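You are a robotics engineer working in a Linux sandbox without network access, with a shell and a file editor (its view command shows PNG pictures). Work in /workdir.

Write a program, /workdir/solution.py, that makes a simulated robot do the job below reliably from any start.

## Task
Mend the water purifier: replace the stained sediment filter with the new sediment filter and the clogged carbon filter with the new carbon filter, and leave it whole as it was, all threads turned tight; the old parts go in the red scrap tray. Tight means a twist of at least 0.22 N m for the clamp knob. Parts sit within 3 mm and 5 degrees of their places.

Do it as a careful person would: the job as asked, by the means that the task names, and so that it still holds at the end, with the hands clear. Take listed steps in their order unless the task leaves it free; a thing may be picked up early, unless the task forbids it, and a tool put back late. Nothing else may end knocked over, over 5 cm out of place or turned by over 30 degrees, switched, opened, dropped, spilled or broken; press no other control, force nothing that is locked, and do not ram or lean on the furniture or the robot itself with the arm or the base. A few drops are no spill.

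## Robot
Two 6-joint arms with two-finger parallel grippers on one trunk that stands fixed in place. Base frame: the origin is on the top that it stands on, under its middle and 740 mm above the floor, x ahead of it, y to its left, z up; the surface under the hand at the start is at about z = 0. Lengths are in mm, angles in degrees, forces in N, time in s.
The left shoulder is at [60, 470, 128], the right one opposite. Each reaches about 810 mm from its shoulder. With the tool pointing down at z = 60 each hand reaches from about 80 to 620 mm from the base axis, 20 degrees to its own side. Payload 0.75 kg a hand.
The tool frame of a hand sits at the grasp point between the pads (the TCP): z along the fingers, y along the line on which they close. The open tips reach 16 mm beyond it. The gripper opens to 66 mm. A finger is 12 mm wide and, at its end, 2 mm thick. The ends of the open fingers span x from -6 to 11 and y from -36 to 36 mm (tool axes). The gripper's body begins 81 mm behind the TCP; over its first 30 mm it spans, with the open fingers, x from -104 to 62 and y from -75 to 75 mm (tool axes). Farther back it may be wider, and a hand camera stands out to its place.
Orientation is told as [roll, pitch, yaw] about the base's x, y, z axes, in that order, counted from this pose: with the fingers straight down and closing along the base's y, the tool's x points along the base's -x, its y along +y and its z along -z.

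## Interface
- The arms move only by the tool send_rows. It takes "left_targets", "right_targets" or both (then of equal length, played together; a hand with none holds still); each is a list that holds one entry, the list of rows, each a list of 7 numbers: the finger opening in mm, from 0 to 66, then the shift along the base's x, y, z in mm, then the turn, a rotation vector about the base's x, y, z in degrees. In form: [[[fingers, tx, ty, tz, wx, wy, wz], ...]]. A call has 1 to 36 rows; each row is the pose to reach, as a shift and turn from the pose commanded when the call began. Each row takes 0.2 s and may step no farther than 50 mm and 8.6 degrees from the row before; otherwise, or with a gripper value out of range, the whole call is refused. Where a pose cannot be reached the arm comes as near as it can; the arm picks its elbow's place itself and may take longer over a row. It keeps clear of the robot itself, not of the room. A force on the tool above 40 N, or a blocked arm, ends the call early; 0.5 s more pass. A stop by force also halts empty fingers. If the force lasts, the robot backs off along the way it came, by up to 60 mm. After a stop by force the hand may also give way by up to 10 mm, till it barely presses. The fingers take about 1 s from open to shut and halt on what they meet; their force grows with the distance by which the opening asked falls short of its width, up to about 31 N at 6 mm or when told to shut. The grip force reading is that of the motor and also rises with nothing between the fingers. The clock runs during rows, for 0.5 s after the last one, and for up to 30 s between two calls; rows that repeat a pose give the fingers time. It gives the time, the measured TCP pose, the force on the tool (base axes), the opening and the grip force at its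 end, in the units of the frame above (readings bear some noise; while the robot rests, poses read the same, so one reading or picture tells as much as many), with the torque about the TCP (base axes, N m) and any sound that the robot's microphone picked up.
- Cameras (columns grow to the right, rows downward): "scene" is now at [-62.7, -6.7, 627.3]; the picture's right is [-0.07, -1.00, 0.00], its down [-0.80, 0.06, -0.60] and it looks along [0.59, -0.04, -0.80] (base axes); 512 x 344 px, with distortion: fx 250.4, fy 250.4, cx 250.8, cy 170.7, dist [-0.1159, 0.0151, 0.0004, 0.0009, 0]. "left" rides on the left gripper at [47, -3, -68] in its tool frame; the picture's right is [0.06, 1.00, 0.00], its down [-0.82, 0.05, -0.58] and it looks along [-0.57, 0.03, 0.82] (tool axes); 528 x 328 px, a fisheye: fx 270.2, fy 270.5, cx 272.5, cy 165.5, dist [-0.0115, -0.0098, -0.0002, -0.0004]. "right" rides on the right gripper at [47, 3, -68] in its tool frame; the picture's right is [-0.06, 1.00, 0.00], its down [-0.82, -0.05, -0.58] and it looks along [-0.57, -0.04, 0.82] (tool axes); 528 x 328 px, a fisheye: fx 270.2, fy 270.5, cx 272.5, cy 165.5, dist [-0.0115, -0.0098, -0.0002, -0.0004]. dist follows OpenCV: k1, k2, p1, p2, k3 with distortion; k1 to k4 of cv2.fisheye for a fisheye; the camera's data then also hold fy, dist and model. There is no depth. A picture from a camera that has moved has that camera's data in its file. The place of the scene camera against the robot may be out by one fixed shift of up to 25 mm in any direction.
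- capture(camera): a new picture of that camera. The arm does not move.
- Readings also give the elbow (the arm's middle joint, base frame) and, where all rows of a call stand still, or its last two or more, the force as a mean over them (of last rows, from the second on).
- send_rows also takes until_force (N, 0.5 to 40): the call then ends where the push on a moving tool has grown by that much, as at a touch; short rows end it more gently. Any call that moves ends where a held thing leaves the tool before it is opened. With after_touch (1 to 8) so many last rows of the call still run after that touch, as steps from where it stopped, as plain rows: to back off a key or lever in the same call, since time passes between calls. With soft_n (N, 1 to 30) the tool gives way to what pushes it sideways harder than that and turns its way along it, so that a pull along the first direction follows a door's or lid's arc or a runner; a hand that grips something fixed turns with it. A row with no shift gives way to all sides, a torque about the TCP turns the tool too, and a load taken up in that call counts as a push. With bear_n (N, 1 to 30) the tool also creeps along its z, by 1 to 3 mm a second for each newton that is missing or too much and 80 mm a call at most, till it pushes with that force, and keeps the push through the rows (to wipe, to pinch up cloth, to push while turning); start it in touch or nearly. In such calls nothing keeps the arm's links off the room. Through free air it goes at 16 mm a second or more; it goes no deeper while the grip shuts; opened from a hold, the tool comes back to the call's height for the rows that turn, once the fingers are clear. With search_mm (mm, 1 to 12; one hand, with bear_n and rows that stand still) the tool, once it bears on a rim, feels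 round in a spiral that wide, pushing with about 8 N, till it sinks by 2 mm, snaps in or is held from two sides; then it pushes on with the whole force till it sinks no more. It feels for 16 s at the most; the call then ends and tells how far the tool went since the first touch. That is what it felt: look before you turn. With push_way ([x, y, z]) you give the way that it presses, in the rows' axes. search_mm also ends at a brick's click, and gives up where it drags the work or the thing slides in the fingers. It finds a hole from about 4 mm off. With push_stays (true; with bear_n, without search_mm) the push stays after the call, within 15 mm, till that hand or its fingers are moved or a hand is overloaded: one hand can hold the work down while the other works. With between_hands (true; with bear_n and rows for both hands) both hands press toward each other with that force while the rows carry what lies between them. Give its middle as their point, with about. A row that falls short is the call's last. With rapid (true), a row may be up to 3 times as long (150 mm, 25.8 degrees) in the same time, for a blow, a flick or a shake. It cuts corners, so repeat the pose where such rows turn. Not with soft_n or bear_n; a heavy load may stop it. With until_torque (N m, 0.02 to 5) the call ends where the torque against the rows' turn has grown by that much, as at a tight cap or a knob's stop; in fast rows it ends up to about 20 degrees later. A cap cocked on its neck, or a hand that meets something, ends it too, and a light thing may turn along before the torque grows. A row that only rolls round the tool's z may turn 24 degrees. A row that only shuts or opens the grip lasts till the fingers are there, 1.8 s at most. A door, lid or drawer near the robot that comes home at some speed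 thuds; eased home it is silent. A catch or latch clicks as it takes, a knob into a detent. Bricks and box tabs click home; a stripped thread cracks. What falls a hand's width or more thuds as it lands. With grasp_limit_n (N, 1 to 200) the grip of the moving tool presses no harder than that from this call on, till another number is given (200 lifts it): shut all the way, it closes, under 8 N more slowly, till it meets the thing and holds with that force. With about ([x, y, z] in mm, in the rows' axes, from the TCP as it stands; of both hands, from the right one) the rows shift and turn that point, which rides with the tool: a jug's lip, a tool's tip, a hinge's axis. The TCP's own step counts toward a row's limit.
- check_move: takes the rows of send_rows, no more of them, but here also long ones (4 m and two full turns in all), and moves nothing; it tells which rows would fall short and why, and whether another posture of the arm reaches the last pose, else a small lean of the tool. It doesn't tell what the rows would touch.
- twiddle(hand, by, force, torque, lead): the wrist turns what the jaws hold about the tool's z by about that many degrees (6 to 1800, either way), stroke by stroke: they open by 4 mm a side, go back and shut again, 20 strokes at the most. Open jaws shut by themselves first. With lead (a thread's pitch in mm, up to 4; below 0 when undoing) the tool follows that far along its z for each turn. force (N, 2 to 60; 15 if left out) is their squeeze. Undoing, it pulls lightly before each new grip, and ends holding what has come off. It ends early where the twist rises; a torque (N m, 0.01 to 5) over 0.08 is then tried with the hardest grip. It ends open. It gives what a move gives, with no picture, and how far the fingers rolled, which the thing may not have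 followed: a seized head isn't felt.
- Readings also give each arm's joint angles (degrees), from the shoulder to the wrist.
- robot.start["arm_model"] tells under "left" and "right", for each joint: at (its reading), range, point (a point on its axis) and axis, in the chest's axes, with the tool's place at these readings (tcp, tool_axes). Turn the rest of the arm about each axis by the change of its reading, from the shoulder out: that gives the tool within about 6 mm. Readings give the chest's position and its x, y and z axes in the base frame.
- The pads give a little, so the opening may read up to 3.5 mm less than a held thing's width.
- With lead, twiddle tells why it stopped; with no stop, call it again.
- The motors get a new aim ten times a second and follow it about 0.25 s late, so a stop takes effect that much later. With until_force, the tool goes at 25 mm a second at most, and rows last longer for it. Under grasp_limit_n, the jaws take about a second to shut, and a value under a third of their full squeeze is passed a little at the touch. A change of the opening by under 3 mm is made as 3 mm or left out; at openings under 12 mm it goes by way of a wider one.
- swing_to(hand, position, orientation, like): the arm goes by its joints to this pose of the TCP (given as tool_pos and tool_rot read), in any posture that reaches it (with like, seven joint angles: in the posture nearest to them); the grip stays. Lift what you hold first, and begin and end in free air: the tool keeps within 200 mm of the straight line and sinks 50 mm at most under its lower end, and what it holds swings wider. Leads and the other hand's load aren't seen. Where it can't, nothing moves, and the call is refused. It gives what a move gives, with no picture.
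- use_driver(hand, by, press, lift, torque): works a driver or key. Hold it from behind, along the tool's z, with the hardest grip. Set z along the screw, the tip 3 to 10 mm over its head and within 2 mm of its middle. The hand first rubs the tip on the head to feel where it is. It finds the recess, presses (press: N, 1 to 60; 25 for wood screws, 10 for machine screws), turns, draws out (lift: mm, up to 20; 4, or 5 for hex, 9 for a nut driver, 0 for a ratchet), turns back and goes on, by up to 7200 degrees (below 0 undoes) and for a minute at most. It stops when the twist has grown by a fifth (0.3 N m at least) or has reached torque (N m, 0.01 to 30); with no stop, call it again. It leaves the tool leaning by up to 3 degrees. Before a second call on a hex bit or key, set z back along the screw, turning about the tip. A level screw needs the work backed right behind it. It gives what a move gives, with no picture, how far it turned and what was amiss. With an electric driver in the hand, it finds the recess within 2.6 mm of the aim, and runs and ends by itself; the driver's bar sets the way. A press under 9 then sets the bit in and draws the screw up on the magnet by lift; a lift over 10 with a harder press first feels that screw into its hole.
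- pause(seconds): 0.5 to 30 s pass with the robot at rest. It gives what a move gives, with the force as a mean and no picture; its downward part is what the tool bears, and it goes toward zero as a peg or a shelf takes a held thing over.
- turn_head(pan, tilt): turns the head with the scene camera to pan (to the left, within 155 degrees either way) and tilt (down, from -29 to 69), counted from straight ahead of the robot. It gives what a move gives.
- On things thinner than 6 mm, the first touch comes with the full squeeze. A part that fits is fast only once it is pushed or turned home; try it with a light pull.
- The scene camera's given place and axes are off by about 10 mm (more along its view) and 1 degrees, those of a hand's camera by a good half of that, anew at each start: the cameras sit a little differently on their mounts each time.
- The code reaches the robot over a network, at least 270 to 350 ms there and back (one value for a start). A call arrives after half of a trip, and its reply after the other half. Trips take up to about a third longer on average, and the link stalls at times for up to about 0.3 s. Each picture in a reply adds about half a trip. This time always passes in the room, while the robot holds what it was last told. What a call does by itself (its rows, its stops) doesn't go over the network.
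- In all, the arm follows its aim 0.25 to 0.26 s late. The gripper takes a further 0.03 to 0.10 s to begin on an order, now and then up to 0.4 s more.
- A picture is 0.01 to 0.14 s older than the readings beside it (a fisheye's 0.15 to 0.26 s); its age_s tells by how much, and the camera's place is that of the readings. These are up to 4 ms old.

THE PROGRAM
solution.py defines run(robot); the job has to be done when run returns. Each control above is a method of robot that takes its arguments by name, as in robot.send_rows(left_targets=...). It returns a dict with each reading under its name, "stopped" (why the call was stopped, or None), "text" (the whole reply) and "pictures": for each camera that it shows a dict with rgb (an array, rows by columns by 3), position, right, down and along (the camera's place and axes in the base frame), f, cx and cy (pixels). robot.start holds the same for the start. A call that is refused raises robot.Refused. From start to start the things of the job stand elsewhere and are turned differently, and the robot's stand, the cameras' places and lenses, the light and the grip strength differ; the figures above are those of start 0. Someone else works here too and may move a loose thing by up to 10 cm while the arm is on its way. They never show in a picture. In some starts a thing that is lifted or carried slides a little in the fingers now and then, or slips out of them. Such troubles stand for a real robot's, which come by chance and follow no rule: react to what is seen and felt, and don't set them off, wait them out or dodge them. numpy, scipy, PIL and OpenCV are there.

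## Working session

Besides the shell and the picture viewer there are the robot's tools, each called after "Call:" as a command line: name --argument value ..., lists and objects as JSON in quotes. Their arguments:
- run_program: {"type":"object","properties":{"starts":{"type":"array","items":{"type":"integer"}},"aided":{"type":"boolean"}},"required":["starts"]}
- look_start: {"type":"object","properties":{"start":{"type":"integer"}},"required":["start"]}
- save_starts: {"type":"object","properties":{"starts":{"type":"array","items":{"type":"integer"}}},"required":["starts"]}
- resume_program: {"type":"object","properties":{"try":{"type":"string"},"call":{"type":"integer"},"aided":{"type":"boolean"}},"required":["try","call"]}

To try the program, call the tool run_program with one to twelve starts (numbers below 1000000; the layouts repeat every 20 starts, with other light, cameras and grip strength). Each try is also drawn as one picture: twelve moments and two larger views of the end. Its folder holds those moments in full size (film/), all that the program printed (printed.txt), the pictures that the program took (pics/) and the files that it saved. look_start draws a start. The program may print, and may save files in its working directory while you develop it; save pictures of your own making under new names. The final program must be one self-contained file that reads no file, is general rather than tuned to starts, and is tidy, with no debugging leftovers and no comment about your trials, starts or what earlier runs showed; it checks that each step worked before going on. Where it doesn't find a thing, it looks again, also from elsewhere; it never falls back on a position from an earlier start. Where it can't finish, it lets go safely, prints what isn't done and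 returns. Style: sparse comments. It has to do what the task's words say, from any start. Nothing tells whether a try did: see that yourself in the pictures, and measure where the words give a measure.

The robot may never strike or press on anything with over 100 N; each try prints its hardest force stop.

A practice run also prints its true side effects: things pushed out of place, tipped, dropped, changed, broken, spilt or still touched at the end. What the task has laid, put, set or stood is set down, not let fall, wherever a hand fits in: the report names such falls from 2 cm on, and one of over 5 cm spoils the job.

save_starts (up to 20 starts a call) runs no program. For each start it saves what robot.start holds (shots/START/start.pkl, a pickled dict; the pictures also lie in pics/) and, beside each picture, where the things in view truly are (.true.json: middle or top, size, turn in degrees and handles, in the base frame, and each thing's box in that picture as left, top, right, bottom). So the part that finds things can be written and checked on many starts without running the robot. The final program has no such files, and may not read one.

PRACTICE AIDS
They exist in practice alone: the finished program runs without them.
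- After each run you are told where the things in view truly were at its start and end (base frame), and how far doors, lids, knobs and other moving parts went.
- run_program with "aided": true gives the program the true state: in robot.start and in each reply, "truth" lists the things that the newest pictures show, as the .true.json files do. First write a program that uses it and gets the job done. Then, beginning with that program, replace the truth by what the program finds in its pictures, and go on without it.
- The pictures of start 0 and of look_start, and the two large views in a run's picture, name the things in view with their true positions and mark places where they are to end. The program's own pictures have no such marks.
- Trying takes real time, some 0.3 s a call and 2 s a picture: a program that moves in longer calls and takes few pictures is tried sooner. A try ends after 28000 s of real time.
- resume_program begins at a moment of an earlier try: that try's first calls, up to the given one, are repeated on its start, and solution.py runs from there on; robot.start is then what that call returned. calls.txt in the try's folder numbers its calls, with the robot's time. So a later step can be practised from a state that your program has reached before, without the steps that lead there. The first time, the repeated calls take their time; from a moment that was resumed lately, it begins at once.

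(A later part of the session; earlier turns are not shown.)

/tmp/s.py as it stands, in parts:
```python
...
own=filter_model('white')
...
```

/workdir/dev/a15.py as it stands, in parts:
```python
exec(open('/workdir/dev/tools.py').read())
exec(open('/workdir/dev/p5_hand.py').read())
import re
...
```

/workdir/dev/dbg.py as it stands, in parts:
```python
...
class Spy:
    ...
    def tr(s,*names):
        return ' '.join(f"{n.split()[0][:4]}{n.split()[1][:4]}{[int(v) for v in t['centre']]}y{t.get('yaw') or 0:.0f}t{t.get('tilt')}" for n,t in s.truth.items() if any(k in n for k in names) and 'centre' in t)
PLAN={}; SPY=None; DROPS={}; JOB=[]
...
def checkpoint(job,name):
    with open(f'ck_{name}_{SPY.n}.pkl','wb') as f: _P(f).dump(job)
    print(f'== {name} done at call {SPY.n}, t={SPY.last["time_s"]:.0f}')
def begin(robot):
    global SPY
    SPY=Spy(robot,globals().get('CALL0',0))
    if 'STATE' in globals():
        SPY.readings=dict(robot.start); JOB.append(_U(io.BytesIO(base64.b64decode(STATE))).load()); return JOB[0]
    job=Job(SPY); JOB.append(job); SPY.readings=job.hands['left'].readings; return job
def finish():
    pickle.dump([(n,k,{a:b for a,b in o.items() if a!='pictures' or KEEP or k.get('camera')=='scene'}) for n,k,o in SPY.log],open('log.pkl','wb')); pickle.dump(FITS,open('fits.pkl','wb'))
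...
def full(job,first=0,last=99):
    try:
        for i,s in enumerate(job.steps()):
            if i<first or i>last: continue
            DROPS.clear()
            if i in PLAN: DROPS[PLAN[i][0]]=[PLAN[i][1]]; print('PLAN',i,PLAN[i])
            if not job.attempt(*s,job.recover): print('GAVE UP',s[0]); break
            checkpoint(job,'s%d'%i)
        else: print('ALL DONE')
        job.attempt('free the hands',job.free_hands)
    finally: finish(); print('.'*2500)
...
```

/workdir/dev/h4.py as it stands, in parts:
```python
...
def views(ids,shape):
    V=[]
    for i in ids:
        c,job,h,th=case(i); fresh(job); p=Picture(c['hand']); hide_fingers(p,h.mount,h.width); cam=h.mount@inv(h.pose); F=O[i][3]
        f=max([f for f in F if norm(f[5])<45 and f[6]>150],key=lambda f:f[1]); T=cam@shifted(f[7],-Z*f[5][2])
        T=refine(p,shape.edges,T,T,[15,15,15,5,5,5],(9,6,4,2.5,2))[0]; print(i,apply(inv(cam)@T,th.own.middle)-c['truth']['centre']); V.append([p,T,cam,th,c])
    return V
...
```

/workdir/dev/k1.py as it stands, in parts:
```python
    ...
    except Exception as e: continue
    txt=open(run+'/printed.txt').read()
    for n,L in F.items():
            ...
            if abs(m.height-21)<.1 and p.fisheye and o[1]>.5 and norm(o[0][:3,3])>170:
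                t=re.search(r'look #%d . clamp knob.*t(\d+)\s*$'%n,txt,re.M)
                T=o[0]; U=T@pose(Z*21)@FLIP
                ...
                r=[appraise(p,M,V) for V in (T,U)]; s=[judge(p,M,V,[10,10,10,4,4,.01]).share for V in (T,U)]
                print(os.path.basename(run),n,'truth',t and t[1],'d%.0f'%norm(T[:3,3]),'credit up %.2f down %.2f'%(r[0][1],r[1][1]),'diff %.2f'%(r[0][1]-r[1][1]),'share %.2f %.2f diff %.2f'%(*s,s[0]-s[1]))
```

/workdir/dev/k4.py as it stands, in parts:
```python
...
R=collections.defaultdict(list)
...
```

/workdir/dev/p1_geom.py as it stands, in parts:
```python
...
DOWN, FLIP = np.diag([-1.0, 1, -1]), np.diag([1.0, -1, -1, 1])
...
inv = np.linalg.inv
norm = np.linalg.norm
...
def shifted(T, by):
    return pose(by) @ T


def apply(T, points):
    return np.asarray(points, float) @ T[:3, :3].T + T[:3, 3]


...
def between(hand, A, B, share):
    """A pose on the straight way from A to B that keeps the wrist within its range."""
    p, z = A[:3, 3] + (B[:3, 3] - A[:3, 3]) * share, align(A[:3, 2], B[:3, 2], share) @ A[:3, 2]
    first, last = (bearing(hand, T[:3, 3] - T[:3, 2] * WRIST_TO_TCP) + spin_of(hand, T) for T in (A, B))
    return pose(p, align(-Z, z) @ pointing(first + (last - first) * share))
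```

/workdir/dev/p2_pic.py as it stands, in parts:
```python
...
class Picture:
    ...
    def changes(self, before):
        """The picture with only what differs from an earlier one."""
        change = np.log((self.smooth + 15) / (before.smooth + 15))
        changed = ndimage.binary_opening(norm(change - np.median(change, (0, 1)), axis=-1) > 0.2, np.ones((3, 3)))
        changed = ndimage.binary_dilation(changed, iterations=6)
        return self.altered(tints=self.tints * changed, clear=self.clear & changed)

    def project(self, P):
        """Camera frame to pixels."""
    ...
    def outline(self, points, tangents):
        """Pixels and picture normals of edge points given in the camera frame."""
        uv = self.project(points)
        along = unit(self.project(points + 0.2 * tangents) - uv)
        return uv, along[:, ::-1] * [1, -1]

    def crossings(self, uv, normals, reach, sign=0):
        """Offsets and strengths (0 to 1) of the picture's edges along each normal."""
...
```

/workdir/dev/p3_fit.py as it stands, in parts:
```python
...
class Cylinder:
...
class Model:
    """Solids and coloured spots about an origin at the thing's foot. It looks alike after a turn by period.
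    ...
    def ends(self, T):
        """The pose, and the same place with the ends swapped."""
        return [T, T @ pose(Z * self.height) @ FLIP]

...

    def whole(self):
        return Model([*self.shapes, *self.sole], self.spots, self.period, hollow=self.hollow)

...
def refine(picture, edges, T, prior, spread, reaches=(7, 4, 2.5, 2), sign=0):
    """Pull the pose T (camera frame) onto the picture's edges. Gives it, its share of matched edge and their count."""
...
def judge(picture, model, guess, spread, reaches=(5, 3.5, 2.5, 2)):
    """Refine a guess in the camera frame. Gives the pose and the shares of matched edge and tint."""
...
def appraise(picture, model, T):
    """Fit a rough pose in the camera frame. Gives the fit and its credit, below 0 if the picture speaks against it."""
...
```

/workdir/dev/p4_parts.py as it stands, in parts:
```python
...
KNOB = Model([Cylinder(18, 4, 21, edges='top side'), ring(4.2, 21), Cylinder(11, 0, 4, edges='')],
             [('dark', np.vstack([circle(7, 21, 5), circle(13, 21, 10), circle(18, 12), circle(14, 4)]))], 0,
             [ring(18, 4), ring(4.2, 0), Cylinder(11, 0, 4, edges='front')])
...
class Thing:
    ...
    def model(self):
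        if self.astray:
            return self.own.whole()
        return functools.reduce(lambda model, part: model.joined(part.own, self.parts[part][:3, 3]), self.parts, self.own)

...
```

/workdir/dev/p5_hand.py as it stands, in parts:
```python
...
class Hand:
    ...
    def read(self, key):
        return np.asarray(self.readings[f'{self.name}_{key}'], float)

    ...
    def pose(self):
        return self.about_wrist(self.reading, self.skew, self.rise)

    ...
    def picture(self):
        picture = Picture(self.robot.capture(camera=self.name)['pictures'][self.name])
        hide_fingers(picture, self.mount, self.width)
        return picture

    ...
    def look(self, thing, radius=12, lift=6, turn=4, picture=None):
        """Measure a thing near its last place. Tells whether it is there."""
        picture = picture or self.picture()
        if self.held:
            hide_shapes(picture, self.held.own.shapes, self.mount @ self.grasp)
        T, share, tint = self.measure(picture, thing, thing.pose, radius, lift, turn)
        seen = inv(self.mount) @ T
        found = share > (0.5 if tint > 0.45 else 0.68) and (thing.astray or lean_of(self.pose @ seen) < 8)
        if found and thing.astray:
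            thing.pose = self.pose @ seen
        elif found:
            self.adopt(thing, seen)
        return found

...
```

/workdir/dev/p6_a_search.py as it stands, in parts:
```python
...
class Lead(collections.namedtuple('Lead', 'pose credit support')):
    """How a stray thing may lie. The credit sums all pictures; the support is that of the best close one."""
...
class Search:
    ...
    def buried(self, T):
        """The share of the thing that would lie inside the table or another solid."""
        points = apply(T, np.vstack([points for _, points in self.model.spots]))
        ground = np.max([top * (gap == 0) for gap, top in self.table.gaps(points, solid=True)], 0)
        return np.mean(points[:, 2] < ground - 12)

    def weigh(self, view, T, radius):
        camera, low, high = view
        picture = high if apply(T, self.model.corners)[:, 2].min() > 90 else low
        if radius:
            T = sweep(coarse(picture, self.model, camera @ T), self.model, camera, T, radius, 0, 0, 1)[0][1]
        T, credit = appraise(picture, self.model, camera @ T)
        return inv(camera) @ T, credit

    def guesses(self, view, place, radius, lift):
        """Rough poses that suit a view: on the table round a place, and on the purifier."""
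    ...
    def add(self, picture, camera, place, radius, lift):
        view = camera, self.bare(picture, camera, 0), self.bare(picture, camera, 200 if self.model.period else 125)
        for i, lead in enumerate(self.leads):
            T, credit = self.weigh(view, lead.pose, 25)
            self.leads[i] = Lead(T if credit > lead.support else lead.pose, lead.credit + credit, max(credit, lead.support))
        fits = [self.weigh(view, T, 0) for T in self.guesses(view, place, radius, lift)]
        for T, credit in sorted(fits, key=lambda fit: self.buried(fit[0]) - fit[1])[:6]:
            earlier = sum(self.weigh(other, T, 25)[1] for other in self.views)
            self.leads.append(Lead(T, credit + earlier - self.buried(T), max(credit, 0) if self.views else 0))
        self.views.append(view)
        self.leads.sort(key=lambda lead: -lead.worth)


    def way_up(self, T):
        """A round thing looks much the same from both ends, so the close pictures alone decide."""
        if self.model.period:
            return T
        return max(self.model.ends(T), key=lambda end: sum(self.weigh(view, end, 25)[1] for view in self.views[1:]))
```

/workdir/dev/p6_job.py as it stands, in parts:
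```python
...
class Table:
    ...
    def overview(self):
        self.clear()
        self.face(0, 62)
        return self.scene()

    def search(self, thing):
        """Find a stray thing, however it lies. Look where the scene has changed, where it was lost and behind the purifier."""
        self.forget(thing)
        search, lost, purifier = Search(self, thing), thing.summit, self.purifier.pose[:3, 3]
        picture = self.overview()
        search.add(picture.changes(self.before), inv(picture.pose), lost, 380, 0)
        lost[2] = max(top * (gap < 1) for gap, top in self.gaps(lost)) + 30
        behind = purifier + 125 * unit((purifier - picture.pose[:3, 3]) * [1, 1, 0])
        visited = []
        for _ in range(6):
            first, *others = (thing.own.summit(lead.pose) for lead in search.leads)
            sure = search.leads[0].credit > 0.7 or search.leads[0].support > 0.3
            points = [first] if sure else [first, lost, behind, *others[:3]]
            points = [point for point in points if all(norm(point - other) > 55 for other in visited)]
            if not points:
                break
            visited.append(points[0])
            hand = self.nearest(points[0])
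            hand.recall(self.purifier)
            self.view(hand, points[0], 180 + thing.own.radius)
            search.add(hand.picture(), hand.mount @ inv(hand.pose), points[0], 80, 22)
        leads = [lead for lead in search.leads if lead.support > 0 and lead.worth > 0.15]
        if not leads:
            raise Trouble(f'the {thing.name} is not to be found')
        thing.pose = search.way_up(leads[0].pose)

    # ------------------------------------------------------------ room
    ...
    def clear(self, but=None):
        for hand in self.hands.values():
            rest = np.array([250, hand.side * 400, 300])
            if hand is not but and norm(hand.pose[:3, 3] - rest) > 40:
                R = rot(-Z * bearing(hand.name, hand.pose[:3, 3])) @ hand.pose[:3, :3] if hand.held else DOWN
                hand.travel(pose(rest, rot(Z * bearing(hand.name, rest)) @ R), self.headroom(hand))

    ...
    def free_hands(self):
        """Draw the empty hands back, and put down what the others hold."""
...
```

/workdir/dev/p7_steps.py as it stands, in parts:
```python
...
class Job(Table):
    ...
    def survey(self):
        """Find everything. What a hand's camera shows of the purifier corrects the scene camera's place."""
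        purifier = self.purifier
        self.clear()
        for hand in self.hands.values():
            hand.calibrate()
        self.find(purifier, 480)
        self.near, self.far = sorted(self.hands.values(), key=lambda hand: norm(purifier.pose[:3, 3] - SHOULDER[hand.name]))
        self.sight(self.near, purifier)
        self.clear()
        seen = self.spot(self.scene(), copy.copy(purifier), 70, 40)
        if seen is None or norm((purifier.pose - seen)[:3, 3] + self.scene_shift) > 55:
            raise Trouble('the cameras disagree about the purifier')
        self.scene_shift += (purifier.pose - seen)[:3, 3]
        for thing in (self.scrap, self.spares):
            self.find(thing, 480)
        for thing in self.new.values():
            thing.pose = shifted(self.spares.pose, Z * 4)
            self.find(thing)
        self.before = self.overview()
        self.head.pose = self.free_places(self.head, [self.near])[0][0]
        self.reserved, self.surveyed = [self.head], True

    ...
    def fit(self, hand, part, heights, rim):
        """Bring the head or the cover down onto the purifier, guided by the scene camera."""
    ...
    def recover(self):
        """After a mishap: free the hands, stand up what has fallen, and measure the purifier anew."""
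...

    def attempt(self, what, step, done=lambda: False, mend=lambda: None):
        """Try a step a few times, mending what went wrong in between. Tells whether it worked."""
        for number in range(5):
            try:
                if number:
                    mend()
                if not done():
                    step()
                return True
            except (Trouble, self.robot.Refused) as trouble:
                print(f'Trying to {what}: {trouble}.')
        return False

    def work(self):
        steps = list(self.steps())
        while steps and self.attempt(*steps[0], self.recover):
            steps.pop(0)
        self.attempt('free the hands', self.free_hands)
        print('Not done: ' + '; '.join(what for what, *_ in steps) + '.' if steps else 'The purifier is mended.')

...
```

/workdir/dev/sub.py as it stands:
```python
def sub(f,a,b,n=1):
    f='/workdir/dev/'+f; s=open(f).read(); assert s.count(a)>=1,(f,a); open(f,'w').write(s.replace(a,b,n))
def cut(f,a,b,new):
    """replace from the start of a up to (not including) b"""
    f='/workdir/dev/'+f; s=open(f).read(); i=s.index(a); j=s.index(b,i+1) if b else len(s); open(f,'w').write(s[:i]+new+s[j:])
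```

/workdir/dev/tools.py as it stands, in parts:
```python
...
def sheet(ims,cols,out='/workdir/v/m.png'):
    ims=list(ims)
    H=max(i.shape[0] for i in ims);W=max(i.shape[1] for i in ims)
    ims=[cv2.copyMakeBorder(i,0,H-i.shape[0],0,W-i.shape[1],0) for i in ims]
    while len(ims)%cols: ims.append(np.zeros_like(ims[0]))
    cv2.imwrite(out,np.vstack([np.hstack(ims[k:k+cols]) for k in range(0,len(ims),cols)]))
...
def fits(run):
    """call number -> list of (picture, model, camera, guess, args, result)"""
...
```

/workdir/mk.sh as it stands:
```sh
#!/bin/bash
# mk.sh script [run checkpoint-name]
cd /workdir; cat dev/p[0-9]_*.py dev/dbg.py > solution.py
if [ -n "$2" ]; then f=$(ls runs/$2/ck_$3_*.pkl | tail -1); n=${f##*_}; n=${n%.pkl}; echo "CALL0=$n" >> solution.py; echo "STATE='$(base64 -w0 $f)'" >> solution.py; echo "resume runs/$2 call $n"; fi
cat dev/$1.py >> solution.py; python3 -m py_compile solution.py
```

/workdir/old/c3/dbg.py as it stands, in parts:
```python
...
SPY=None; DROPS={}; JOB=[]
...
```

```bash
cd /workdir; cat dev/tools.py; for f in k2 k3 k4; do echo "## $f"; head -12 dev/$f.py | cut -c1-220; done; for r in runs/059_start6[2-5] runs/050_start5[4-7] runs/044_start[4789]; do echo $r $(ls $r | grep -E "ck_trouble" | tr '\n' ' ') $(ls $r/pics | wc -l); done
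```

```text
import glob,pickle,json,sys,time,os
for f in sorted(glob.glob('/workdir/dev/p[0-4]_*.py')): exec(open(f).read())
np.set_printoptions(precision=2,suppress=True,linewidth=200)
def toolpose(o,h): return pose(o[h+'_tool_pos'],Rotation.from_euler('xyz',o[h+'_tool_rot'],degrees=True).as_matrix()@DOWN)
def canvas(p,sc=2,gamma=.7,mask=True):
    im=(255*(p.rgb[:,:,::-1]/255)**gamma).astype('u1')
    if mask: im[~p.clear]=im[~p.clear]*.7+np.array([40,0,0])
    return cv2.resize(im,None,fx=sc,fy=sc,interpolation=cv2.INTER_CUBIC)
def draw(im,p,shapes,T,col=(0,255,0)):
    sc=im.shape[1]/p.size[0]
    P=(shapes if callable(shapes) else shapes.edges)(inv(T)[:3,3])[0]
    for u in p.project(apply(T,P)):
        if abs(u).max()<3000: cv2.circle(im,tuple(np.int32((u+.5)*sc)),1,col,-1)
    return im
def sheet(ims,cols,out='/workdir/v/m.png'):
    ims=list(ims)
    H=max(i.shape[0] for i in ims);W=max(i.shape[1] for i in ims)
    ims=[cv2.copyMakeBorder(i,0,H-i.shape[0],0,W-i.shape[1],0) for i in ims]
    while len(ims)%cols: ims.append(np.zeros_like(ims[0]))
    cv2.imwrite(out,np.vstack([np.hstack(ims[k:k+cols]) for k in range(0,len(ims),cols)]))
def shots(run):
    last={}
    for nm,k,o in pickle.load(open(f'/workdir/runs/{run}/log.pkl','rb')):
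        last.update({a:b for a,b in o.items() if a!='pictures'})
        if nm=='capture': yield k['camera'],o['pictures'][k['camera']],dict(last)
def mount(start,h):
    s=pickle.load(open(f'/workdir/shots/{start}/start.pkl','rb')); p=Picture(s['pictures'][h]); N=inv(p.pose)@toolpose(s,h)
    return find_fingers(p,N,66.)+(N,)
def tune(build,x0,views,steps=(2,1,.5,.25),spread=(15,15,15,5,5,5),fixed=()):
    """views: [picture,T]; coordinate search on model sizes"""
    x=dict(x0)
    def cost(x,upd=False):
        m=build(**x);s=0
        for v in views:
            T,q,n=refine(v[0],m.edges,v[1],v[1],spread,reaches=(4,2.5))
            s+=q
            if upd: v[1]=T
        return s/len(views)
    best=cost(x,True)
    for st in steps:
        for rep in range(2):
            ch=False
            for k in x:
                if k in fixed: continue
                for sg in (1,-1):
                    while True:
                        y={**x,k:x[k]+sg*st}; c=cost(y)
                        if c>best+1e-4: x=y;best=max(c,cost(x,True));ch=True
                        else: break
            if not ch: break
        print(st,x,round(best,4))
    return x
def fits(run):
    """call number -> list of (picture, model, camera, guess, args, result)"""
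    out={}
    for n,rgb,clear,at,shapes,spots,period,camera,guess,a,o in pickle.load(open(f'/workdir/runs/{run}/fits.pkl','rb')):
        p=Picture.__new__(Picture); p.__dict__.update(at); p.rgb=rgb.astype('f4'); p.smooth=cv2.GaussianBlur(p.rgb,(0,0),.8)
        p.clear=np.unpackbits(clear)[:rgb.shape[0]*rgb.shape[1]].reshape(rgb.shape[:2])>0
        S=[]
        for c,v in shapes:
            s=globals()[c].__new__(globals()[c]); s.__dict__.update(v); S.append(s)
        out.setdefault(n,[]).append((p,Model(S,spots,period),camera,guess,a,o))
    return out
## k2
def run(robot):
    job=begin(robot); renew(job); h=job.hands['right']
    try:
        job.clear()
        h.travel(pose((170,-200,300),pointing(90,0)),300)
        for z,yaw in ((35,0),(35,90),(35,180),(150,90)):
            out=[]
            for x in range(170,60,-10):
                T=pose((x,0,z),pointing(yaw,0)); A=pose((200,0,z),pointing(yaw,0)); now=h.reading
                rows=[[66,*(G-now)[:3,3],*rotvec(G[:3,:3]@now[:3,:3].T)] for G in (A,T)]
                o=robot.check_move(right_targets=[np.round(rows,2).tolist()])
                g=norm(apply(T,hull(66))[:,:2],axis=1).min()
## k3
exec(open('/workdir/dev/tools.py').read())
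F=fits('053_start54')
for n in (242,243):
    p,m,cam,g,a,o=F[n][0]
    f=locate(p,filter_model('brown').whole(),cam,g,*a); print(f.pose[:3,3],f[1:])
    print([(round(s,2),(cam@T)[:3,3]) for s,T in sweep(p,filter_model('brown').whole(),cam,g,18,25,15,5)])
## k4
exec(open('/workdir/dev/tools.py').read())
def new(tint):
    spots = np.vstack([circle(11, 100), *(circle(22, z, 7) for z in (35, 50, 65))])
    return Model([Cylinder(22, 3, 97, edges='side foot back'), Cylinder(19.5, 0, 100, edges='top'), ring(22, 76), ring(22, 86)],
                 [(tint, spots)], 0, [ring(19.5, 0), ring(22, 14), ring(22, 24)])
R=collections.defaultdict(list)
for run in sorted(glob.glob('/workdir/runs/04[0-6]_*')+glob.glob('/workdir/runs/03[6-9]_*')+glob.glob('/workdir/runs/050_*')+['053_start54']):
    try: F=fits(os.path.basename(run))
    except Exception as e: continue
    for n,L in F.items():
        for p,m,cam,g,a,o in L:
            if m.period==0 and m.height==100 and len(m.spots)==1 and o[1]>.5:
runs/059_start62 ck_trouble_143.pkl ck_trouble_265.pkl ck_trouble_403.pkl ck_trouble_483.pkl ck_trouble_505.pkl ck_trouble_520.pkl ck_trouble_535.pkl 320
runs/059_start63 ck_trouble_1145.pkl ck_trouble_1296.pkl ck_trouble_149.pkl ck_trouble_269.pkl ck_trouble_287.pkl ck_trouble_307.pkl ck_trouble_337.pkl ck_trouble_485.pkl ck_trouble_500.pkl ck_trouble_589.pkl ck_trouble_829.pkl ck_trouble_996.pkl 752
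runs/059_start64 ck_trouble_138.pkl ck_trouble_253.pkl ck_trouble_364.pkl ck_trouble_440.pkl ck_trouble_465.pkl ck_trouble_476.pkl ck_trouble_494.pkl 304
runs/059_start65 ck_trouble_311.pkl ck_trouble_421.pkl ck_trouble_48.pkl ck_trouble_543.pkl ck_trouble_556.pkl ck_trouble_577.pkl ck_trouble_653.pkl 464
runs/050_start54 ck_trouble_162.pkl ck_trouble_210.pkl ck_trouble_228.pkl ck_trouble_244.pkl ck_trouble_260.pkl ck_trouble_93.pkl 162
runs/050_start55 ck_trouble_106.pkl ck_trouble_137.pkl ck_trouble_139.pkl ck_trouble_156.pkl 112
runs/050_start56 ck_trouble_126.pkl ck_trouble_179.pkl ck_trouble_225.pkl ck_trouble_246.pkl ck_trouble_263.pkl ck_trouble_279.pkl ck_trouble_31.pkl 182
runs/050_start57 ck_trouble_143.pkl ck_trouble_173.pkl ck_trouble_236.pkl ck_trouble_256.pkl ck_trouble_278.pkl ck_trouble_292.pkl ck_trouble_95.pkl 182
runs/044_start4 ck_trouble_104.pkl ck_trouble_117.pkl ck_trouble_142.pkl ck_trouble_91.pkl 98
runs/044_start7 ck_trouble_144.pkl ck_trouble_172.pkl ck_trouble_196.pkl ck_trouble_213.pkl ck_trouble_92.pkl 140
runs/044_start8 ck_trouble_140.pkl ck_trouble_185.pkl ck_trouble_228.pkl ck_trouble_285.pkl ck_trouble_297.pkl ck_trouble_308.pkl ck_trouble_319.pkl ck_trouble_94.pkl 194
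runs/044_start9 ck_trouble_110.pkl ck_trouble_129.pkl ck_trouble_142.pkl ck_trouble_156.pkl 108
```

```bash
cd /workdir; cat > dev/k5.py <<'E'
exec(open('/workdir/dev/tools.py').read())
import re
M=KNOB.whole(); ims=[]
for run in sorted(glob.glob('/workdir/runs/059_*')+glob.glob('/workdir/runs/044_*')+glob.glob('/workdir/runs/05[0-5]_*')+glob.glob('/workdir/runs/060_*')):
    if not os.path.exists(run+'/fits.pkl'): continue
    try: F=fits(os.path.basename(run))
    except Exception as e: continue
    txt=open(run+'/printed.txt').read(); k=0
    for n,L in F.items():
        for p,m,cam,g,a,o in L:
            if abs(m.height-21)<.1 and p.fisheye and o[1]>.45:
                t=re.search(r'look #%d . clamp knob.*t(\d+)\s*$'%n,txt,re.M)
                if not t or 20<int(t[1])<160: continue
                if int(t[1])<20:
                    k+=1
                    if k>4: continue
                T=o[0]; U=T@pose(Z*21)@FLIP
                if (inv(cam)@T)[2,2]<-.7: T,U=U,T
                elif (inv(cam)@T)[2,2]<.7: continue
                r=[appraise(p,M,V) for V in (T,U)]; s=[judge(p,M,V,[10,10,10,4,4,.01]) for V in (T,U)]
                print(os.path.basename(run),n,'truth',t[1],'d%.0f'%norm(T[:3,3]),'credit %.2f %.2f'%(r[0][1],r[1][1]),'diff %.2f'%(r[0][1]-r[1][1]),'share %.2f %.2f diff %.2f'%(s[0].share,s[1].share,s[0].share-s[1].share))
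                if int(t[1])>20 or k<3:
                    u=p.project(apply(T,Z*10)).astype(int); w=int(30*270/norm(T[:3,3]))
                    im=np.pad((255*(p.rgb[:,:,::-1]/255)**.6).astype('u1'),((200,200),(200,200),(0,0)))[u[1]+200-w:u[1]+200+w,u[0]+200-w:u[0]+200+w]
                    im=cv2.resize(im,(150,150),interpolation=cv2.INTER_CUBIC); cv2.putText(im,run[-11:].replace('start','')+' %d t%s'%(n,t[1]),(2,12),0,.4,(0,0,255)); ims.append(im)
sheet(ims,10)
E
python3 dev/k5.py | sort -k4,4n -k5,5 | cut -c1-100
```

```text
060_start100 297 truth 0 d109 credit 0.45 0.21 diff 0.24 share 0.71 0.49 diff 0.22
060_start102 106 truth 0 d115 credit 0.44 0.26 diff 0.18 share 0.68 0.52 diff 0.17
060_start65 114 truth 0 d116 credit 0.49 0.23 diff 0.26 share 0.69 0.46 diff 0.23
044_start7 126 truth 0 d117 credit 0.48 0.23 diff 0.24 share 0.76 0.48 diff 0.28
059_start63 110 truth 0 d119 credit 0.55 0.26 diff 0.29 share 0.76 0.49 diff 0.27
059_start62 103 truth 0 d122 credit 0.49 0.23 diff 0.26 share 0.74 0.40 diff 0.34
060_start102 398 truth 0 d123 credit 0.61 0.40 diff 0.21 share 0.85 0.60 diff 0.25
059_start65 273 truth 0 d124 credit 0.53 0.27 diff 0.26 share 0.74 0.52 diff 0.22
050_start55 127 truth 0 d125 credit 0.07 -0.05 diff 0.12 share 0.74 0.60 diff 0.14
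059_start63 580 truth 0 d125 credit 0.49 0.21 diff 0.28 share 0.72 0.50 diff 0.22
060_start100 99 truth 0 d127 credit 0.47 0.24 diff 0.23 share 0.72 0.53 diff 0.19
060_start102 395 truth 0 d127 credit 0.59 0.34 diff 0.25 share 0.82 0.55 diff 0.27
059_start62 475 truth 0 d128 credit 0.41 0.19 diff 0.22 share 0.74 0.52 diff 0.22
055_start55 154 truth 0 d129 credit 0.57 0.32 diff 0.25 share 0.80 0.55 diff 0.25
050_start56 162 truth 0 d130 credit 0.68 0.51 diff 0.17 share 0.84 0.66 diff 0.18
050_start54 144 truth 0 d135 credit 0.26 0.25 diff 0.01 share 0.97 0.95 diff 0.01
059_start64 433 truth 0 d135 credit 0.50 0.30 diff 0.19 share 0.67 0.35 diff 0.32
059_start64 97 truth 0 d140 credit 0.53 0.30 diff 0.24 share 0.76 0.52 diff 0.24
059_start62 472 truth 0 d141 credit 0.49 0.25 diff 0.24 share 0.82 0.58 diff 0.24
050_start55 124 truth 0 d145 credit 0.08 -0.02 diff 0.10 share 0.73 0.59 diff 0.14
059_start64 430 truth 0 d145 credit 0.50 0.26 diff 0.24 share 0.70 0.46 diff 0.24
060_start65 330 truth 0 d146 credit 0.58 0.35 diff 0.23 share 0.76 0.53 diff 0.23
059_start65 644 truth 0 d147 credit 0.57 0.38 diff 0.18 share 0.73 0.52 diff 0.20
059_start63 577 truth 0 d153 credit 0.53 0.27 diff 0.26 share 0.81 0.58 diff 0.23
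060_start100 294 truth 0 d159 credit 0.58 0.31 diff 0.27 share 0.81 0.57 diff 0.25
059_start63 575 truth 0 d195 credit 0.52 0.29 diff 0.23 share 0.80 0.61 diff 0.20
059_start65 642 truth 0 d198 credit 0.58 0.38 diff 0.20 share 0.80 0.60 diff 0.20
060_start65 328 truth 0 d202 credit 0.59 0.40 diff 0.20 share 0.83 0.63 diff 0.20
060_start100 292 truth 0 d206 credit 0.58 0.29 diff 0.29 share 0.84 0.60 diff 0.24
050_start55 122 truth 0 d210 credit 0.31 0.14 diff 0.17 share 0.81 0.60 diff 0.21
059_start62 470 truth 0 d215 credit 0.43 0.18 diff 0.25 share 0.79 0.57 diff 0.22
060_start102 393 truth 0 d230 credit 0.61 0.33 diff 0.28 share 0.88 0.64 diff 0.24
059_start64 428 truth 0 d281 credit 0.64 0.38 diff 0.26 share 0.87 0.60 diff 0.27
050_start55 131 truth 0 d96 credit 0.11 -0.12 diff 0.24 share 0.78 0.40 diff 0.38
059_start65 648 truth 0 d99 credit 0.52 0.26 diff 0.26 share 0.66 0.30 diff 0.35
060_start65 333 truth 0 d99 credit 0.52 0.25 diff 0.27 share 0.67 0.32 diff 0.35
050_start54 113 truth 180 d100 credit -0.06 -0.02 diff -0.03 share 0.55 0.61 diff -0.06
059_start63 642 truth 180 d101 credit 0.42 0.38 diff 0.04 share 0.54 0.30 diff 0.24
059_start63 616 truth 180 d102 credit 0.37 0.26 diff 0.11 share 0.61 0.46 diff 0.15
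044_start8 110 truth 180 d104 credit -0.03 -0.01 diff -0.02 share 0.47 0.43 diff 0.05
059_start63 612 truth 180 d104 credit 0.35 0.30 diff 0.05 share 0.56 0.48 diff 0.08
050_start57 114 truth 180 d106 credit 0.35 0.37 diff -0.02 share 0.59 0.41 diff 0.18
059_start65 679 truth 180 d106 credit 0.27 0.24 diff 0.02 share 0.41 0.56 diff -0.15
059_start63 608 truth 180 d121 credit 0.47 0.43 diff 0.04 share 0.61 0.56 diff 0.05
050_start57 112 truth 180 d126 credit 0.38 0.38 diff -0.00 share 0.58 0.59 diff -0.01
059_start65 676 truth 180 d127 credit 0.37 0.40 diff -0.02 share 0.60 0.63 diff -0.03
050_start54 109 truth 180 d128 credit -0.01 0.02 diff -0.03 share 0.62 0.66 diff -0.04
059_start65 671 truth 180 d128 credit 0.38 0.47 diff -0.09 share 0.55 0.61 diff -0.06
059_start63 628 truth 180 d129 credit 0.44 0.46 diff -0.02 share 0.62 0.62 diff -0.01
059_start63 638 truth 180 d129 credit 0.43 0.43 diff 0.00 share 0.59 0.60 diff -0.02
059_start65 674 truth 180 d129 credit 0.35 0.38 diff -0.03 share 0.57 0.61 diff -0.04
050_start57 126 truth 180 d131 credit 0.37 0.43 diff -0.06 share 0.60 0.66 diff -0.05
059_start63 636 truth 180 d137 credit 0.44 0.43 diff 0.00 share 0.60 0.65 diff -0.05
050_start57 109 truth 180 d141 credit 0.44 0.46 diff -0.02 share 0.64 0.64 diff -0.00
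059_start65 668 truth 180 d143 credit 0.33 0.40 diff -0.07 share 0.51 0.59 diff -0.08
044_start8 106 truth 180 d146 credit 0.07 0.12 diff -0.05 share 0.62 0.67 diff -0.05
059_start63 605 truth 180 d153 credit 0.56 0.63 diff -0.07 share 0.76 0.79 diff -0.03
059_start63 634 truth 180 d211 credit 0.52 0.54 diff -0.03 share 0.76 0.82 diff -0.06
044_start8 104 truth 180 d214 credit 0.10 0.20 diff -0.10 share 0.74 0.82 diff -0.08
050_start54 107 truth 180 d223 credit 0.26 0.34 diff -0.08 share 0.74 0.79 diff -0.05
059_start65 666 truth 180 d235 credit 0.49 0.49 diff -0.00 share 0.76 0.76 diff -0.00
050_start57 107 truth 180 d239 credit 0.51 0.59 diff -0.08 share 0.80 0.86 diff -0.06
059_start63 603 truth 180 d290 credit 0.58 0.58 diff 0.00 share 0.85 0.86 diff -0.01
059_start62 553 truth 180 d304 credit 0.30 0.34 diff -0.04 share 0.71 0.73 diff -0.03
059_start62 520 truth 180 d308 credit 0.27 0.28 diff -0.01 share 0.69 0.68 diff 0.00
059_start62 535 truth 180 d328 credit 0.26 0.21 diff 0.04 share 0.67 0.56 diff 0.11
059_start62 505 truth 180 d336 credit 0.24 0.15 diff 0.08 share 0.66 0.56 diff 0.10
```

View /workdir/v/m.png

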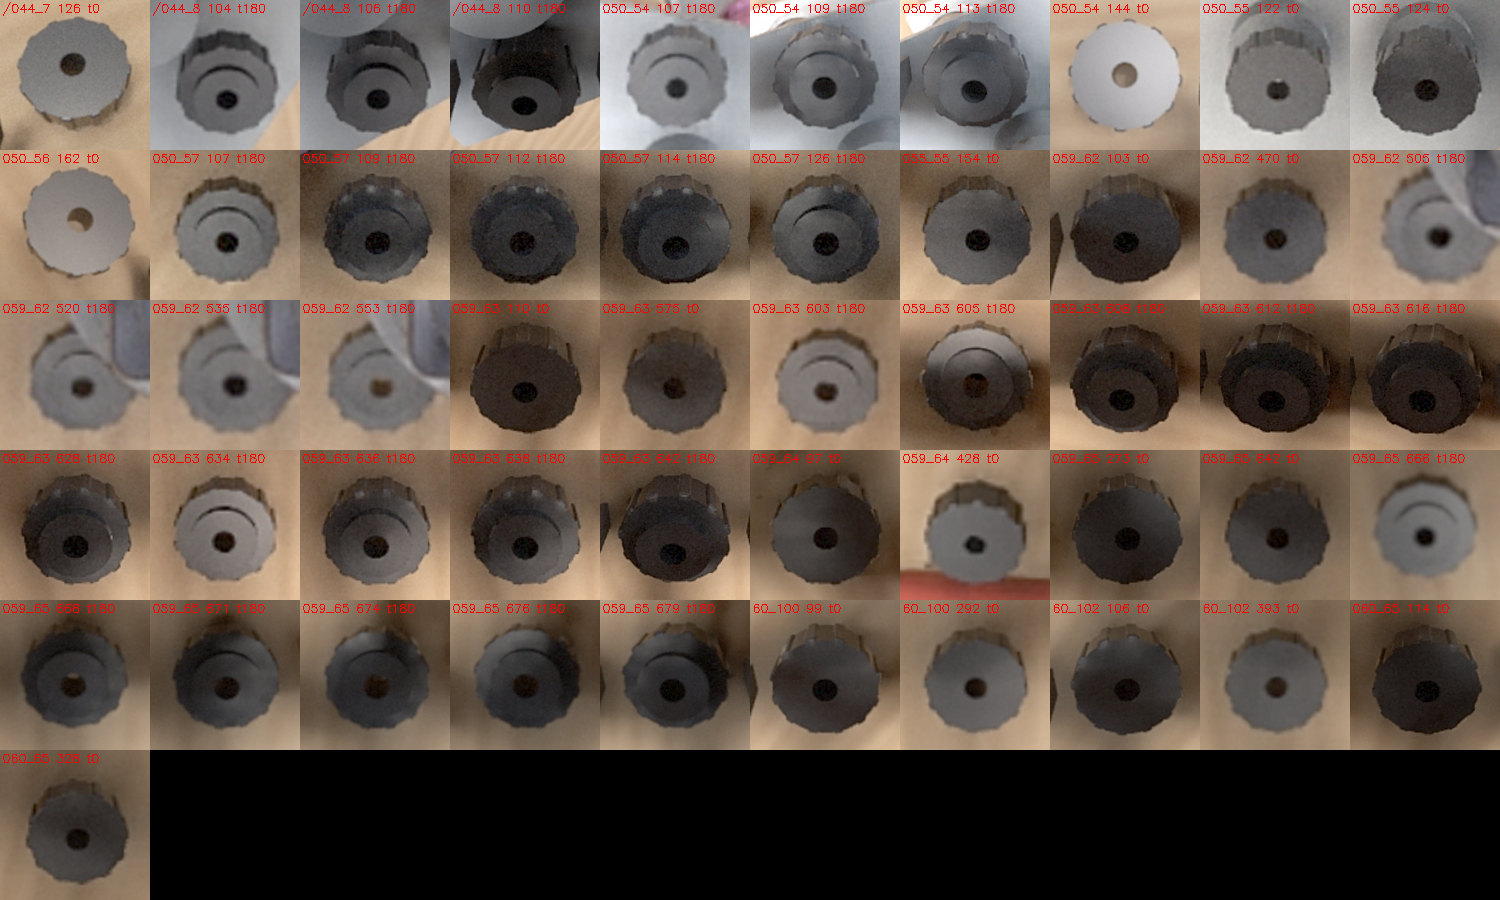

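```bash
cd /workdir; cat > dev/k6.py <<'E'
exec(open('/workdir/dev/tools.py').read())
import re
M=KNOB.whole(); R=collections.defaultdict(list)
BOSS=Model([Cylinder(11,0,4,edges='front')],[],0)
for run in sorted(glob.glob('/workdir/runs/059_*')+glob.glob('/workdir/runs/044_*')+glob.glob('/workdir/runs/05[0-5]_*')+glob.glob('/workdir/runs/060_*')+glob.glob('/workdir/runs/049_*')):
    if not os.path.exists(run+'/fits.pkl'): continue
    try: F=fits(os.path.basename(run))
    except Exception as e: continue
    txt=open(run+'/printed.txt').read(); k=0
    for n,L in F.items():
        for p,m,cam,g,a,o in L:
            if abs(m.height-21)<.1 and p.fisheye and o[1]>.45:
                t=re.search(r'look #%d . clamp knob.*t(\d+)\s*$'%n,txt,re.M)
                if not t or 20<int(t[1])<160: continue
                T=o[0]; U=T@pose(Z*21)@FLIP
                if (inv(cam)@T)[2,2]<-.7: T,U=U,T
                elif (inv(cam)@T)[2,2]<.7: continue
                U=appraise(p,M,U)[0]
                s=refine(p,BOSS.edges,U,U,[.7]*6,(2.5,2))[1]
                R[int(t[1])>90,norm(T[:3,3])>180].append(round(s,2))
for k in sorted(R): print('down,far',k,sorted(map(float,R[k])))
E
python3 dev/k6.py
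```

```text
down,far (False, np.False_) [0.0, 0.0, 0.0, 0.0, 0.0, 0.0, 0.0, 0.0, 0.0, 0.0, 0.0, 0.0, 0.0, 0.0, 0.0, 0.0, 0.0, 0.01, 0.01, 0.01, 0.01, 0.02, 0.02, 0.02, 0.03, 0.03, 0.03, 0.05, 0.07, 0.07, 0.09, 0.1, 0.11, 0.11, 0.12, 0.13, 0.13, 0.16, 0.19, 0.19, 0.22]
down,far (False, np.True_) [0.0, 0.0, 0.0, 0.02, 0.02, 0.02, 0.04, 0.04, 0.06, 0.07, 0.11, 0.17, 0.41, 0.41]
down,far (True, np.False_) [0.08, 0.13, 0.2, 0.23, 0.24, 0.26, 0.27, 0.29, 0.3, 0.4, 0.4, 0.41, 0.42, 0.43, 0.43, 0.44, 0.44, 0.45, 0.5, 0.77, 0.87]
down,far (True, np.True_) [0.53, 0.56, 0.62, 0.7, 0.75, 0.76, 0.77, 0.78, 0.83, 0.86]
```

```bash
cd /workdir; python3 - <<'E'
s=open('dev/k6.py').read()
a=s.index("                U=appraise"); b=s.index("                R[int")
s=s[:a]+"""                T=appraise(p,M,T)[0]
                points,tangents=Cylinder(float(sys.argv[1]),21,21,edges='front').outline(inv(T)[:3,3])[0]
                uv,normals=p.outline(apply(T,points),tangents@T[:3,:3].T)
                s=p.crossings(uv,normals,float(sys.argv[2])*p.focal[0]/norm(T[:3,3]))[1].max(1).mean()
"""+s[b:]
open('dev/k7.py','w').write(s)
E
python3 dev/k7.py 10 2.5 & python3 dev/k7.py 9.5 2 > /tmp/o2; wait; cat /tmp/o2
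```

```text
Traceback (most recent call last):
  File "/workdir/dev/k7.py", line 21, in <module>
    s=p.crossings(uv,normals,float(sys.argv[2])*p.focal[0]/norm(T[:3,3]))[1].max(1).mean()
      ~~~~~~~~~~~^^^^^^^^^^^^^^^^^^^^^^^^^^^^^^^^^^^^^^^^^^^^^^^^^^^^^^^^
  File "<string>", line 99, in crossings
  File "<string>", line 84, in colours
ValueError: cannot reshape array of size 0 into shape (0,newaxis,2)
Traceback (most recent call last):
  File "/workdir/dev/k7.py", line 21, in <module>
    s=p.crossings(uv,normals,float(sys.argv[2])*p.focal[0]/norm(T[:3,3]))[1].max(1).mean()
      ~~~~~~~~~~~^^^^^^^^^^^^^^^^^^^^^^^^^^^^^^^^^^^^^^^^^^^^^^^^^^^^^^^^
  File "<string>", line 99, in crossings
  File "<string>", line 84, in colours
ValueError: cannot reshape array of size 0 into shape (0,newaxis,2)
```

```bash
cd /workdir; sed -i "s/Cylinder(float(sys.argv\[1\]),21,21,edges='front').outline(inv(T)\[:3,3\])\[0\]/ring(float(sys.argv[1]),21).rim(21)/; s/\[1\].max(1).mean()/[1].max(1); s=np.percentile(s,int(sys.argv[3]))/" dev/k7.py; python3 dev/k7.py 10 2.5 75 & python3 dev/k7.py 9.5 2 75 > /tmp/o2; wait; cat /tmp/o2
```

```text
down,far (False, np.False_) [0.0, 0.0, 0.0, 0.0, 0.0, 0.0, 0.0, 0.0, 0.0, 0.0, 0.0, 0.0, 0.0, 0.0, 0.0, 0.0, 0.0, 0.0, 0.0, 0.009999999776482582, 0.009999999776482582, 0.029999999329447746, 0.03999999910593033, 0.07000000029802322, 0.07000000029802322, 0.07999999821186066, 0.10000000149011612, 0.10000000149011612, 0.12999999523162842, 0.14000000059604645, 0.15000000596046448, 0.1599999964237213, 0.1599999964237213, 0.1599999964237213, 0.17000000178813934, 0.18000000715255737, 0.1899999976158142, 0.1899999976158142, 0.1899999976158142, 0.20999999344348907, 0.2199999988079071]
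down,far (False, np.True_) [0.0, 0.0, 0.0, 0.0, 0.0, 0.0, 0.05000000074505806, 0.07999999821186066, 0.09000000357627869, 0.10000000149011612, 0.12999999523162842, 0.15000000596046448, 0.18000000715255737, 0.23999999463558197]
down,far (True, np.False_) [0.10999999940395355, 0.17000000178813934, 0.20999999344348907, 0.2199999988079071, 0.3499999940395355, 0.3499999940395355, 0.36000001430511475, 0.38999998569488525, 0.4000000059604645, 0.4000000059604645, 0.4099999964237213, 0.4300000071525574, 0.44999998807907104, 0.5699999928474426, 0.5799999833106995, 0.5899999737739563, 0.6100000143051147, 0.6100000143051147, 0.6700000166893005, 0.7300000190734863, 0.800000011920929]
down,far (True, np.True_) [0.0, 0.07000000029802322, 0.5199999809265137, 0.5799999833106995, 0.6000000238418579, 0.6700000166893005, 0.7699999809265137, 0.7900000214576721, 0.800000011920929, 0.8100000023841858]
```

```bash
cd /workdir; python3 - <<'E'
exec(open('dev/sub.py').read())
cut('p6_a_search.py',"            self.leads[i] = Lead(T if credit","    def way_up","""            self.leads[i] = Lead(T if credit > lead.support else lead.pose, lead.credit + credit, max(credit * picture.fisheye, lead.support))
        fits = [self.weigh(view, T, 0) for T in self.guesses(view, place, radius, lift)]
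        for T, credit in sorted(fits, key=lambda fit: self.buried(fit[0]) - fit[1])[:6]:
            earlier = sum(self.weigh(other, T, 25)[1] for other in self.views)
            self.leads.append(Lead(T, credit + earlier - self.buried(T), max(credit * picture.fisheye, 0)))
        self.views.append(view)
        self.leads = sorted(self.leads, key=lambda lead: -lead.worth)[:9]

""")
cut('p6_a_search.py',"    def way_up",None,'''    def way_up(self, T):
        """A round thing looks much the same from both ends, and its plain top fits even where the sole is up."""
        credit = lambda end: max(self.weigh(view, end, 25)[1] for view in self.views[2:]) - 0.06 * end[2, 2]
        return T if self.model.period else max(self.model.ends(T), key=credit)
''')
sub('p6_job.py',"""        search.add(picture.changes(self.before), inv(picture.pose), lost, 380, 0)
""","""        for view in (picture.changes(self.before), picture):
            search.add(view, inv(picture.pose), lost, 380, 0)
""")
sub('p6_job.py',"sure = search.leads[0].credit > 0.7 or","sure = search.leads[0].credit > 1.2 or")
sub('p6_job.py',"""        thing.pose = search.way_up(leads[0].pose)
""","""        T = search.way_up(leads[0].pose)
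        thing.pose = shifted(T, Z * thing.own.sunk(T))
""")
sub('p3_fit.py',"""    def whole(self):""",'''    def sunk(self, T):
        """How far it is to be raised to rest on the table, unless it seems to lie on something."""
        lowest = apply(T, self.corners)[:, 2].min()
        return -lowest if lowest < 10 else 0.0

    def whole(self):''')
sub('p5_hand.py',"""        if found and thing.astray:
            thing.pose""","""        if found and thing.astray:
            self.rise += thing.own.sunk(self.pose @ seen)
            thing.pose""")
sub('p7_steps.py',"""        self.before = self.overview()
""","")
sub('p7_steps.py',"""    def attempt(self, what, step, done=lambda: False, mend=lambda: None):
        \"\"\"Try a step a few times, mending what went wrong in between. Tells whether it worked.\"\"\"
        for number in range(5):
            try:
                if number:
                    mend()
                if not done():
                    step()
                return True
            except (Trouble, self.robot.Refused) as trouble:
                print(f'Trying to {what}: {trouble}.')
        return False

    def work(self):
        steps = list(self.steps())
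        while steps and self.attempt(*steps[0], self.recover):
            steps.pop(0)
        self.attempt('free the hands', self.free_hands)
""","""    def attempt(self, what, step, done):
        \"\"\"Try a step a few times, mending what went wrong in between. Tells whether it worked.\"\"\"
        for number in range(6):
            try:
                if number:
                    self.recover()
                if not done():
                    if not any(hand.grip for hand in self.hands.values()):
                        self.before = self.overview()
                    step()
                return True
            except (Trouble, self.robot.Refused) as trouble:
                print(f'Trying to {what}: {trouble}.')
        return False

    def leave(self):
        for _ in range(3):
            try:
                return self.free_hands()
            except (Trouble, self.robot.Refused) as trouble:
                print(f'Trying to free the hands: {trouble}.')

    def work(self):
        steps = list(self.steps())
        while steps and self.attempt(*steps[0]):
            steps.pop(0)
        self.leave()
""")
sub('dbg.py',"job.attempt(*s,job.recover)","job.attempt(*s)")
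sub('dbg.py',"job.attempt('free the hands',job.free_hands)","job.leave()")
E
cat dev/p6_a_search.py | tail -25; cat dev/g2.py dev/g3.py
```

```text
        model, seat = self.model, (self.table.purifier.pose @ self.table.seats[self.thing])[:3, 3]
        grounds = [(low, place * [1, 1, 0], radius, lift, self.thing.leans)]
        if norm((seat - place)[:2]) < radius + 60:
            grounds.append((high if seat[2] > 90 else low, seat, 90, 20, (0, 15) if model.period else self.thing.leans))
        for picture, foot, radius, lift, leans in grounds:
            for T in (model.stance(foot, lean) for lean in leans):
                small = coarse(suited(picture, model, camera @ T), model, camera @ T)
                yield from (guess for _, guess in sweep(small, model, camera, T, radius, lift, 180, 3))

    def add(self, picture, camera, place, radius, lift):
        view = camera, self.bare(picture, camera, 0), self.bare(picture, camera, 200 if self.model.period else 125)
        for i, lead in enumerate(self.leads):
            T, credit = self.weigh(view, lead.pose, 25)
            self.leads[i] = Lead(T if credit > lead.support else lead.pose, lead.credit + credit, max(credit * picture.fisheye, lead.support))
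        fits = [self.weigh(view, T, 0) for T in self.guesses(view, place, radius, lift)]
        for T, credit in sorted(fits, key=lambda fit: self.buried(fit[0]) - fit[1])[:6]:
            earlier = sum(self.weigh(other, T, 25)[1] for other in self.views)
            self.leads.append(Lead(T, credit + earlier - self.buried(T), max(credit * picture.fisheye, 0)))
        self.views.append(view)
        self.leads = sorted(self.leads, key=lambda lead: -lead.worth)[:9]

    def way_up(self, T):
        """A round thing looks much the same from both ends, and its plain top fits even where the sole is up."""
        credit = lambda end: max(self.weigh(view, end, 25)[1] for view in self.views[2:]) - 0.06 * end[2, 2]
        return T if self.model.period else max(self.model.ends(T), key=credit)
def run(robot):
    job=begin(robot); renew(job)
    try:
        try: job.recover()
        except Trouble as e: print('TROUBLE',e); checkpoint(job,'again')
        job.clear(); job.scene(); print(SPY.tr(''))
    finally: finish(); print('.'*2500)
def run(robot):
    job=begin(robot); renew(job)
    try: job.recover()
    except Trouble as e: print('TROUBLE',e)
    full(job,2,2)
```

```bash
cd /workdir; python3 - <<'E'
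exec(open('dev/sub.py').read())
sub('p7_steps.py',"if not any(hand.grip for hand in self.hands.values()):","if self.surveyed and not any(hand.grip for hand in self.hands.values()):")
sub('p7_steps.py',"except (Trouble, self.robot.Refused) as trouble:","except (Trouble, ValueError, self.robot.Refused) as trouble:",2)
sub('p6_job.py',"picture.changes(self.before), picture","picture.changes(self.before or picture), picture")
sub('p6_job.py',"*others[:3]]","*others[:6]]")
sub('p6_a_search.py',"[:9]","[:12]")
E
cat > dev/g9.py <<'E'
def run(robot):
    job=begin(robot); rng=np.random.default_rng(int(robot.start['pictures']['scene']['rgb'].sum()))
    PLAN[2]=('clamp knob',round(rng.uniform(30,160)))
    try:
        for i,s in enumerate(job.steps()):
            if i>2: break
            DROPS.clear()
            if i in PLAN: DROPS[PLAN[i][0]]=[PLAN[i][1]]
            if not job.attempt(*s): print('GAVE UP'); return
            checkpoint(job,'s%d'%i)
        for k in range(3):
            job.overview(); print('ALL DONE',k,SPY.tr('knob'),job.knob.pose[:3,3])
            DROPS['clamp knob']=[rng.uniform(30,200)]
            if not job.attempt('knob',job.fit_knob,lambda: not DROPS['clamp knob']): print('GAVE UP'); break
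            if job.knob in job.purifier.parts: break
        job.leave(); job.overview(); print('ALL DONE',SPY.tr('knob'),job.knob.pose[:3,3])
    finally: finish(); print('.'*2500)
E
./mk.sh g9
```

```text
(no output)
```

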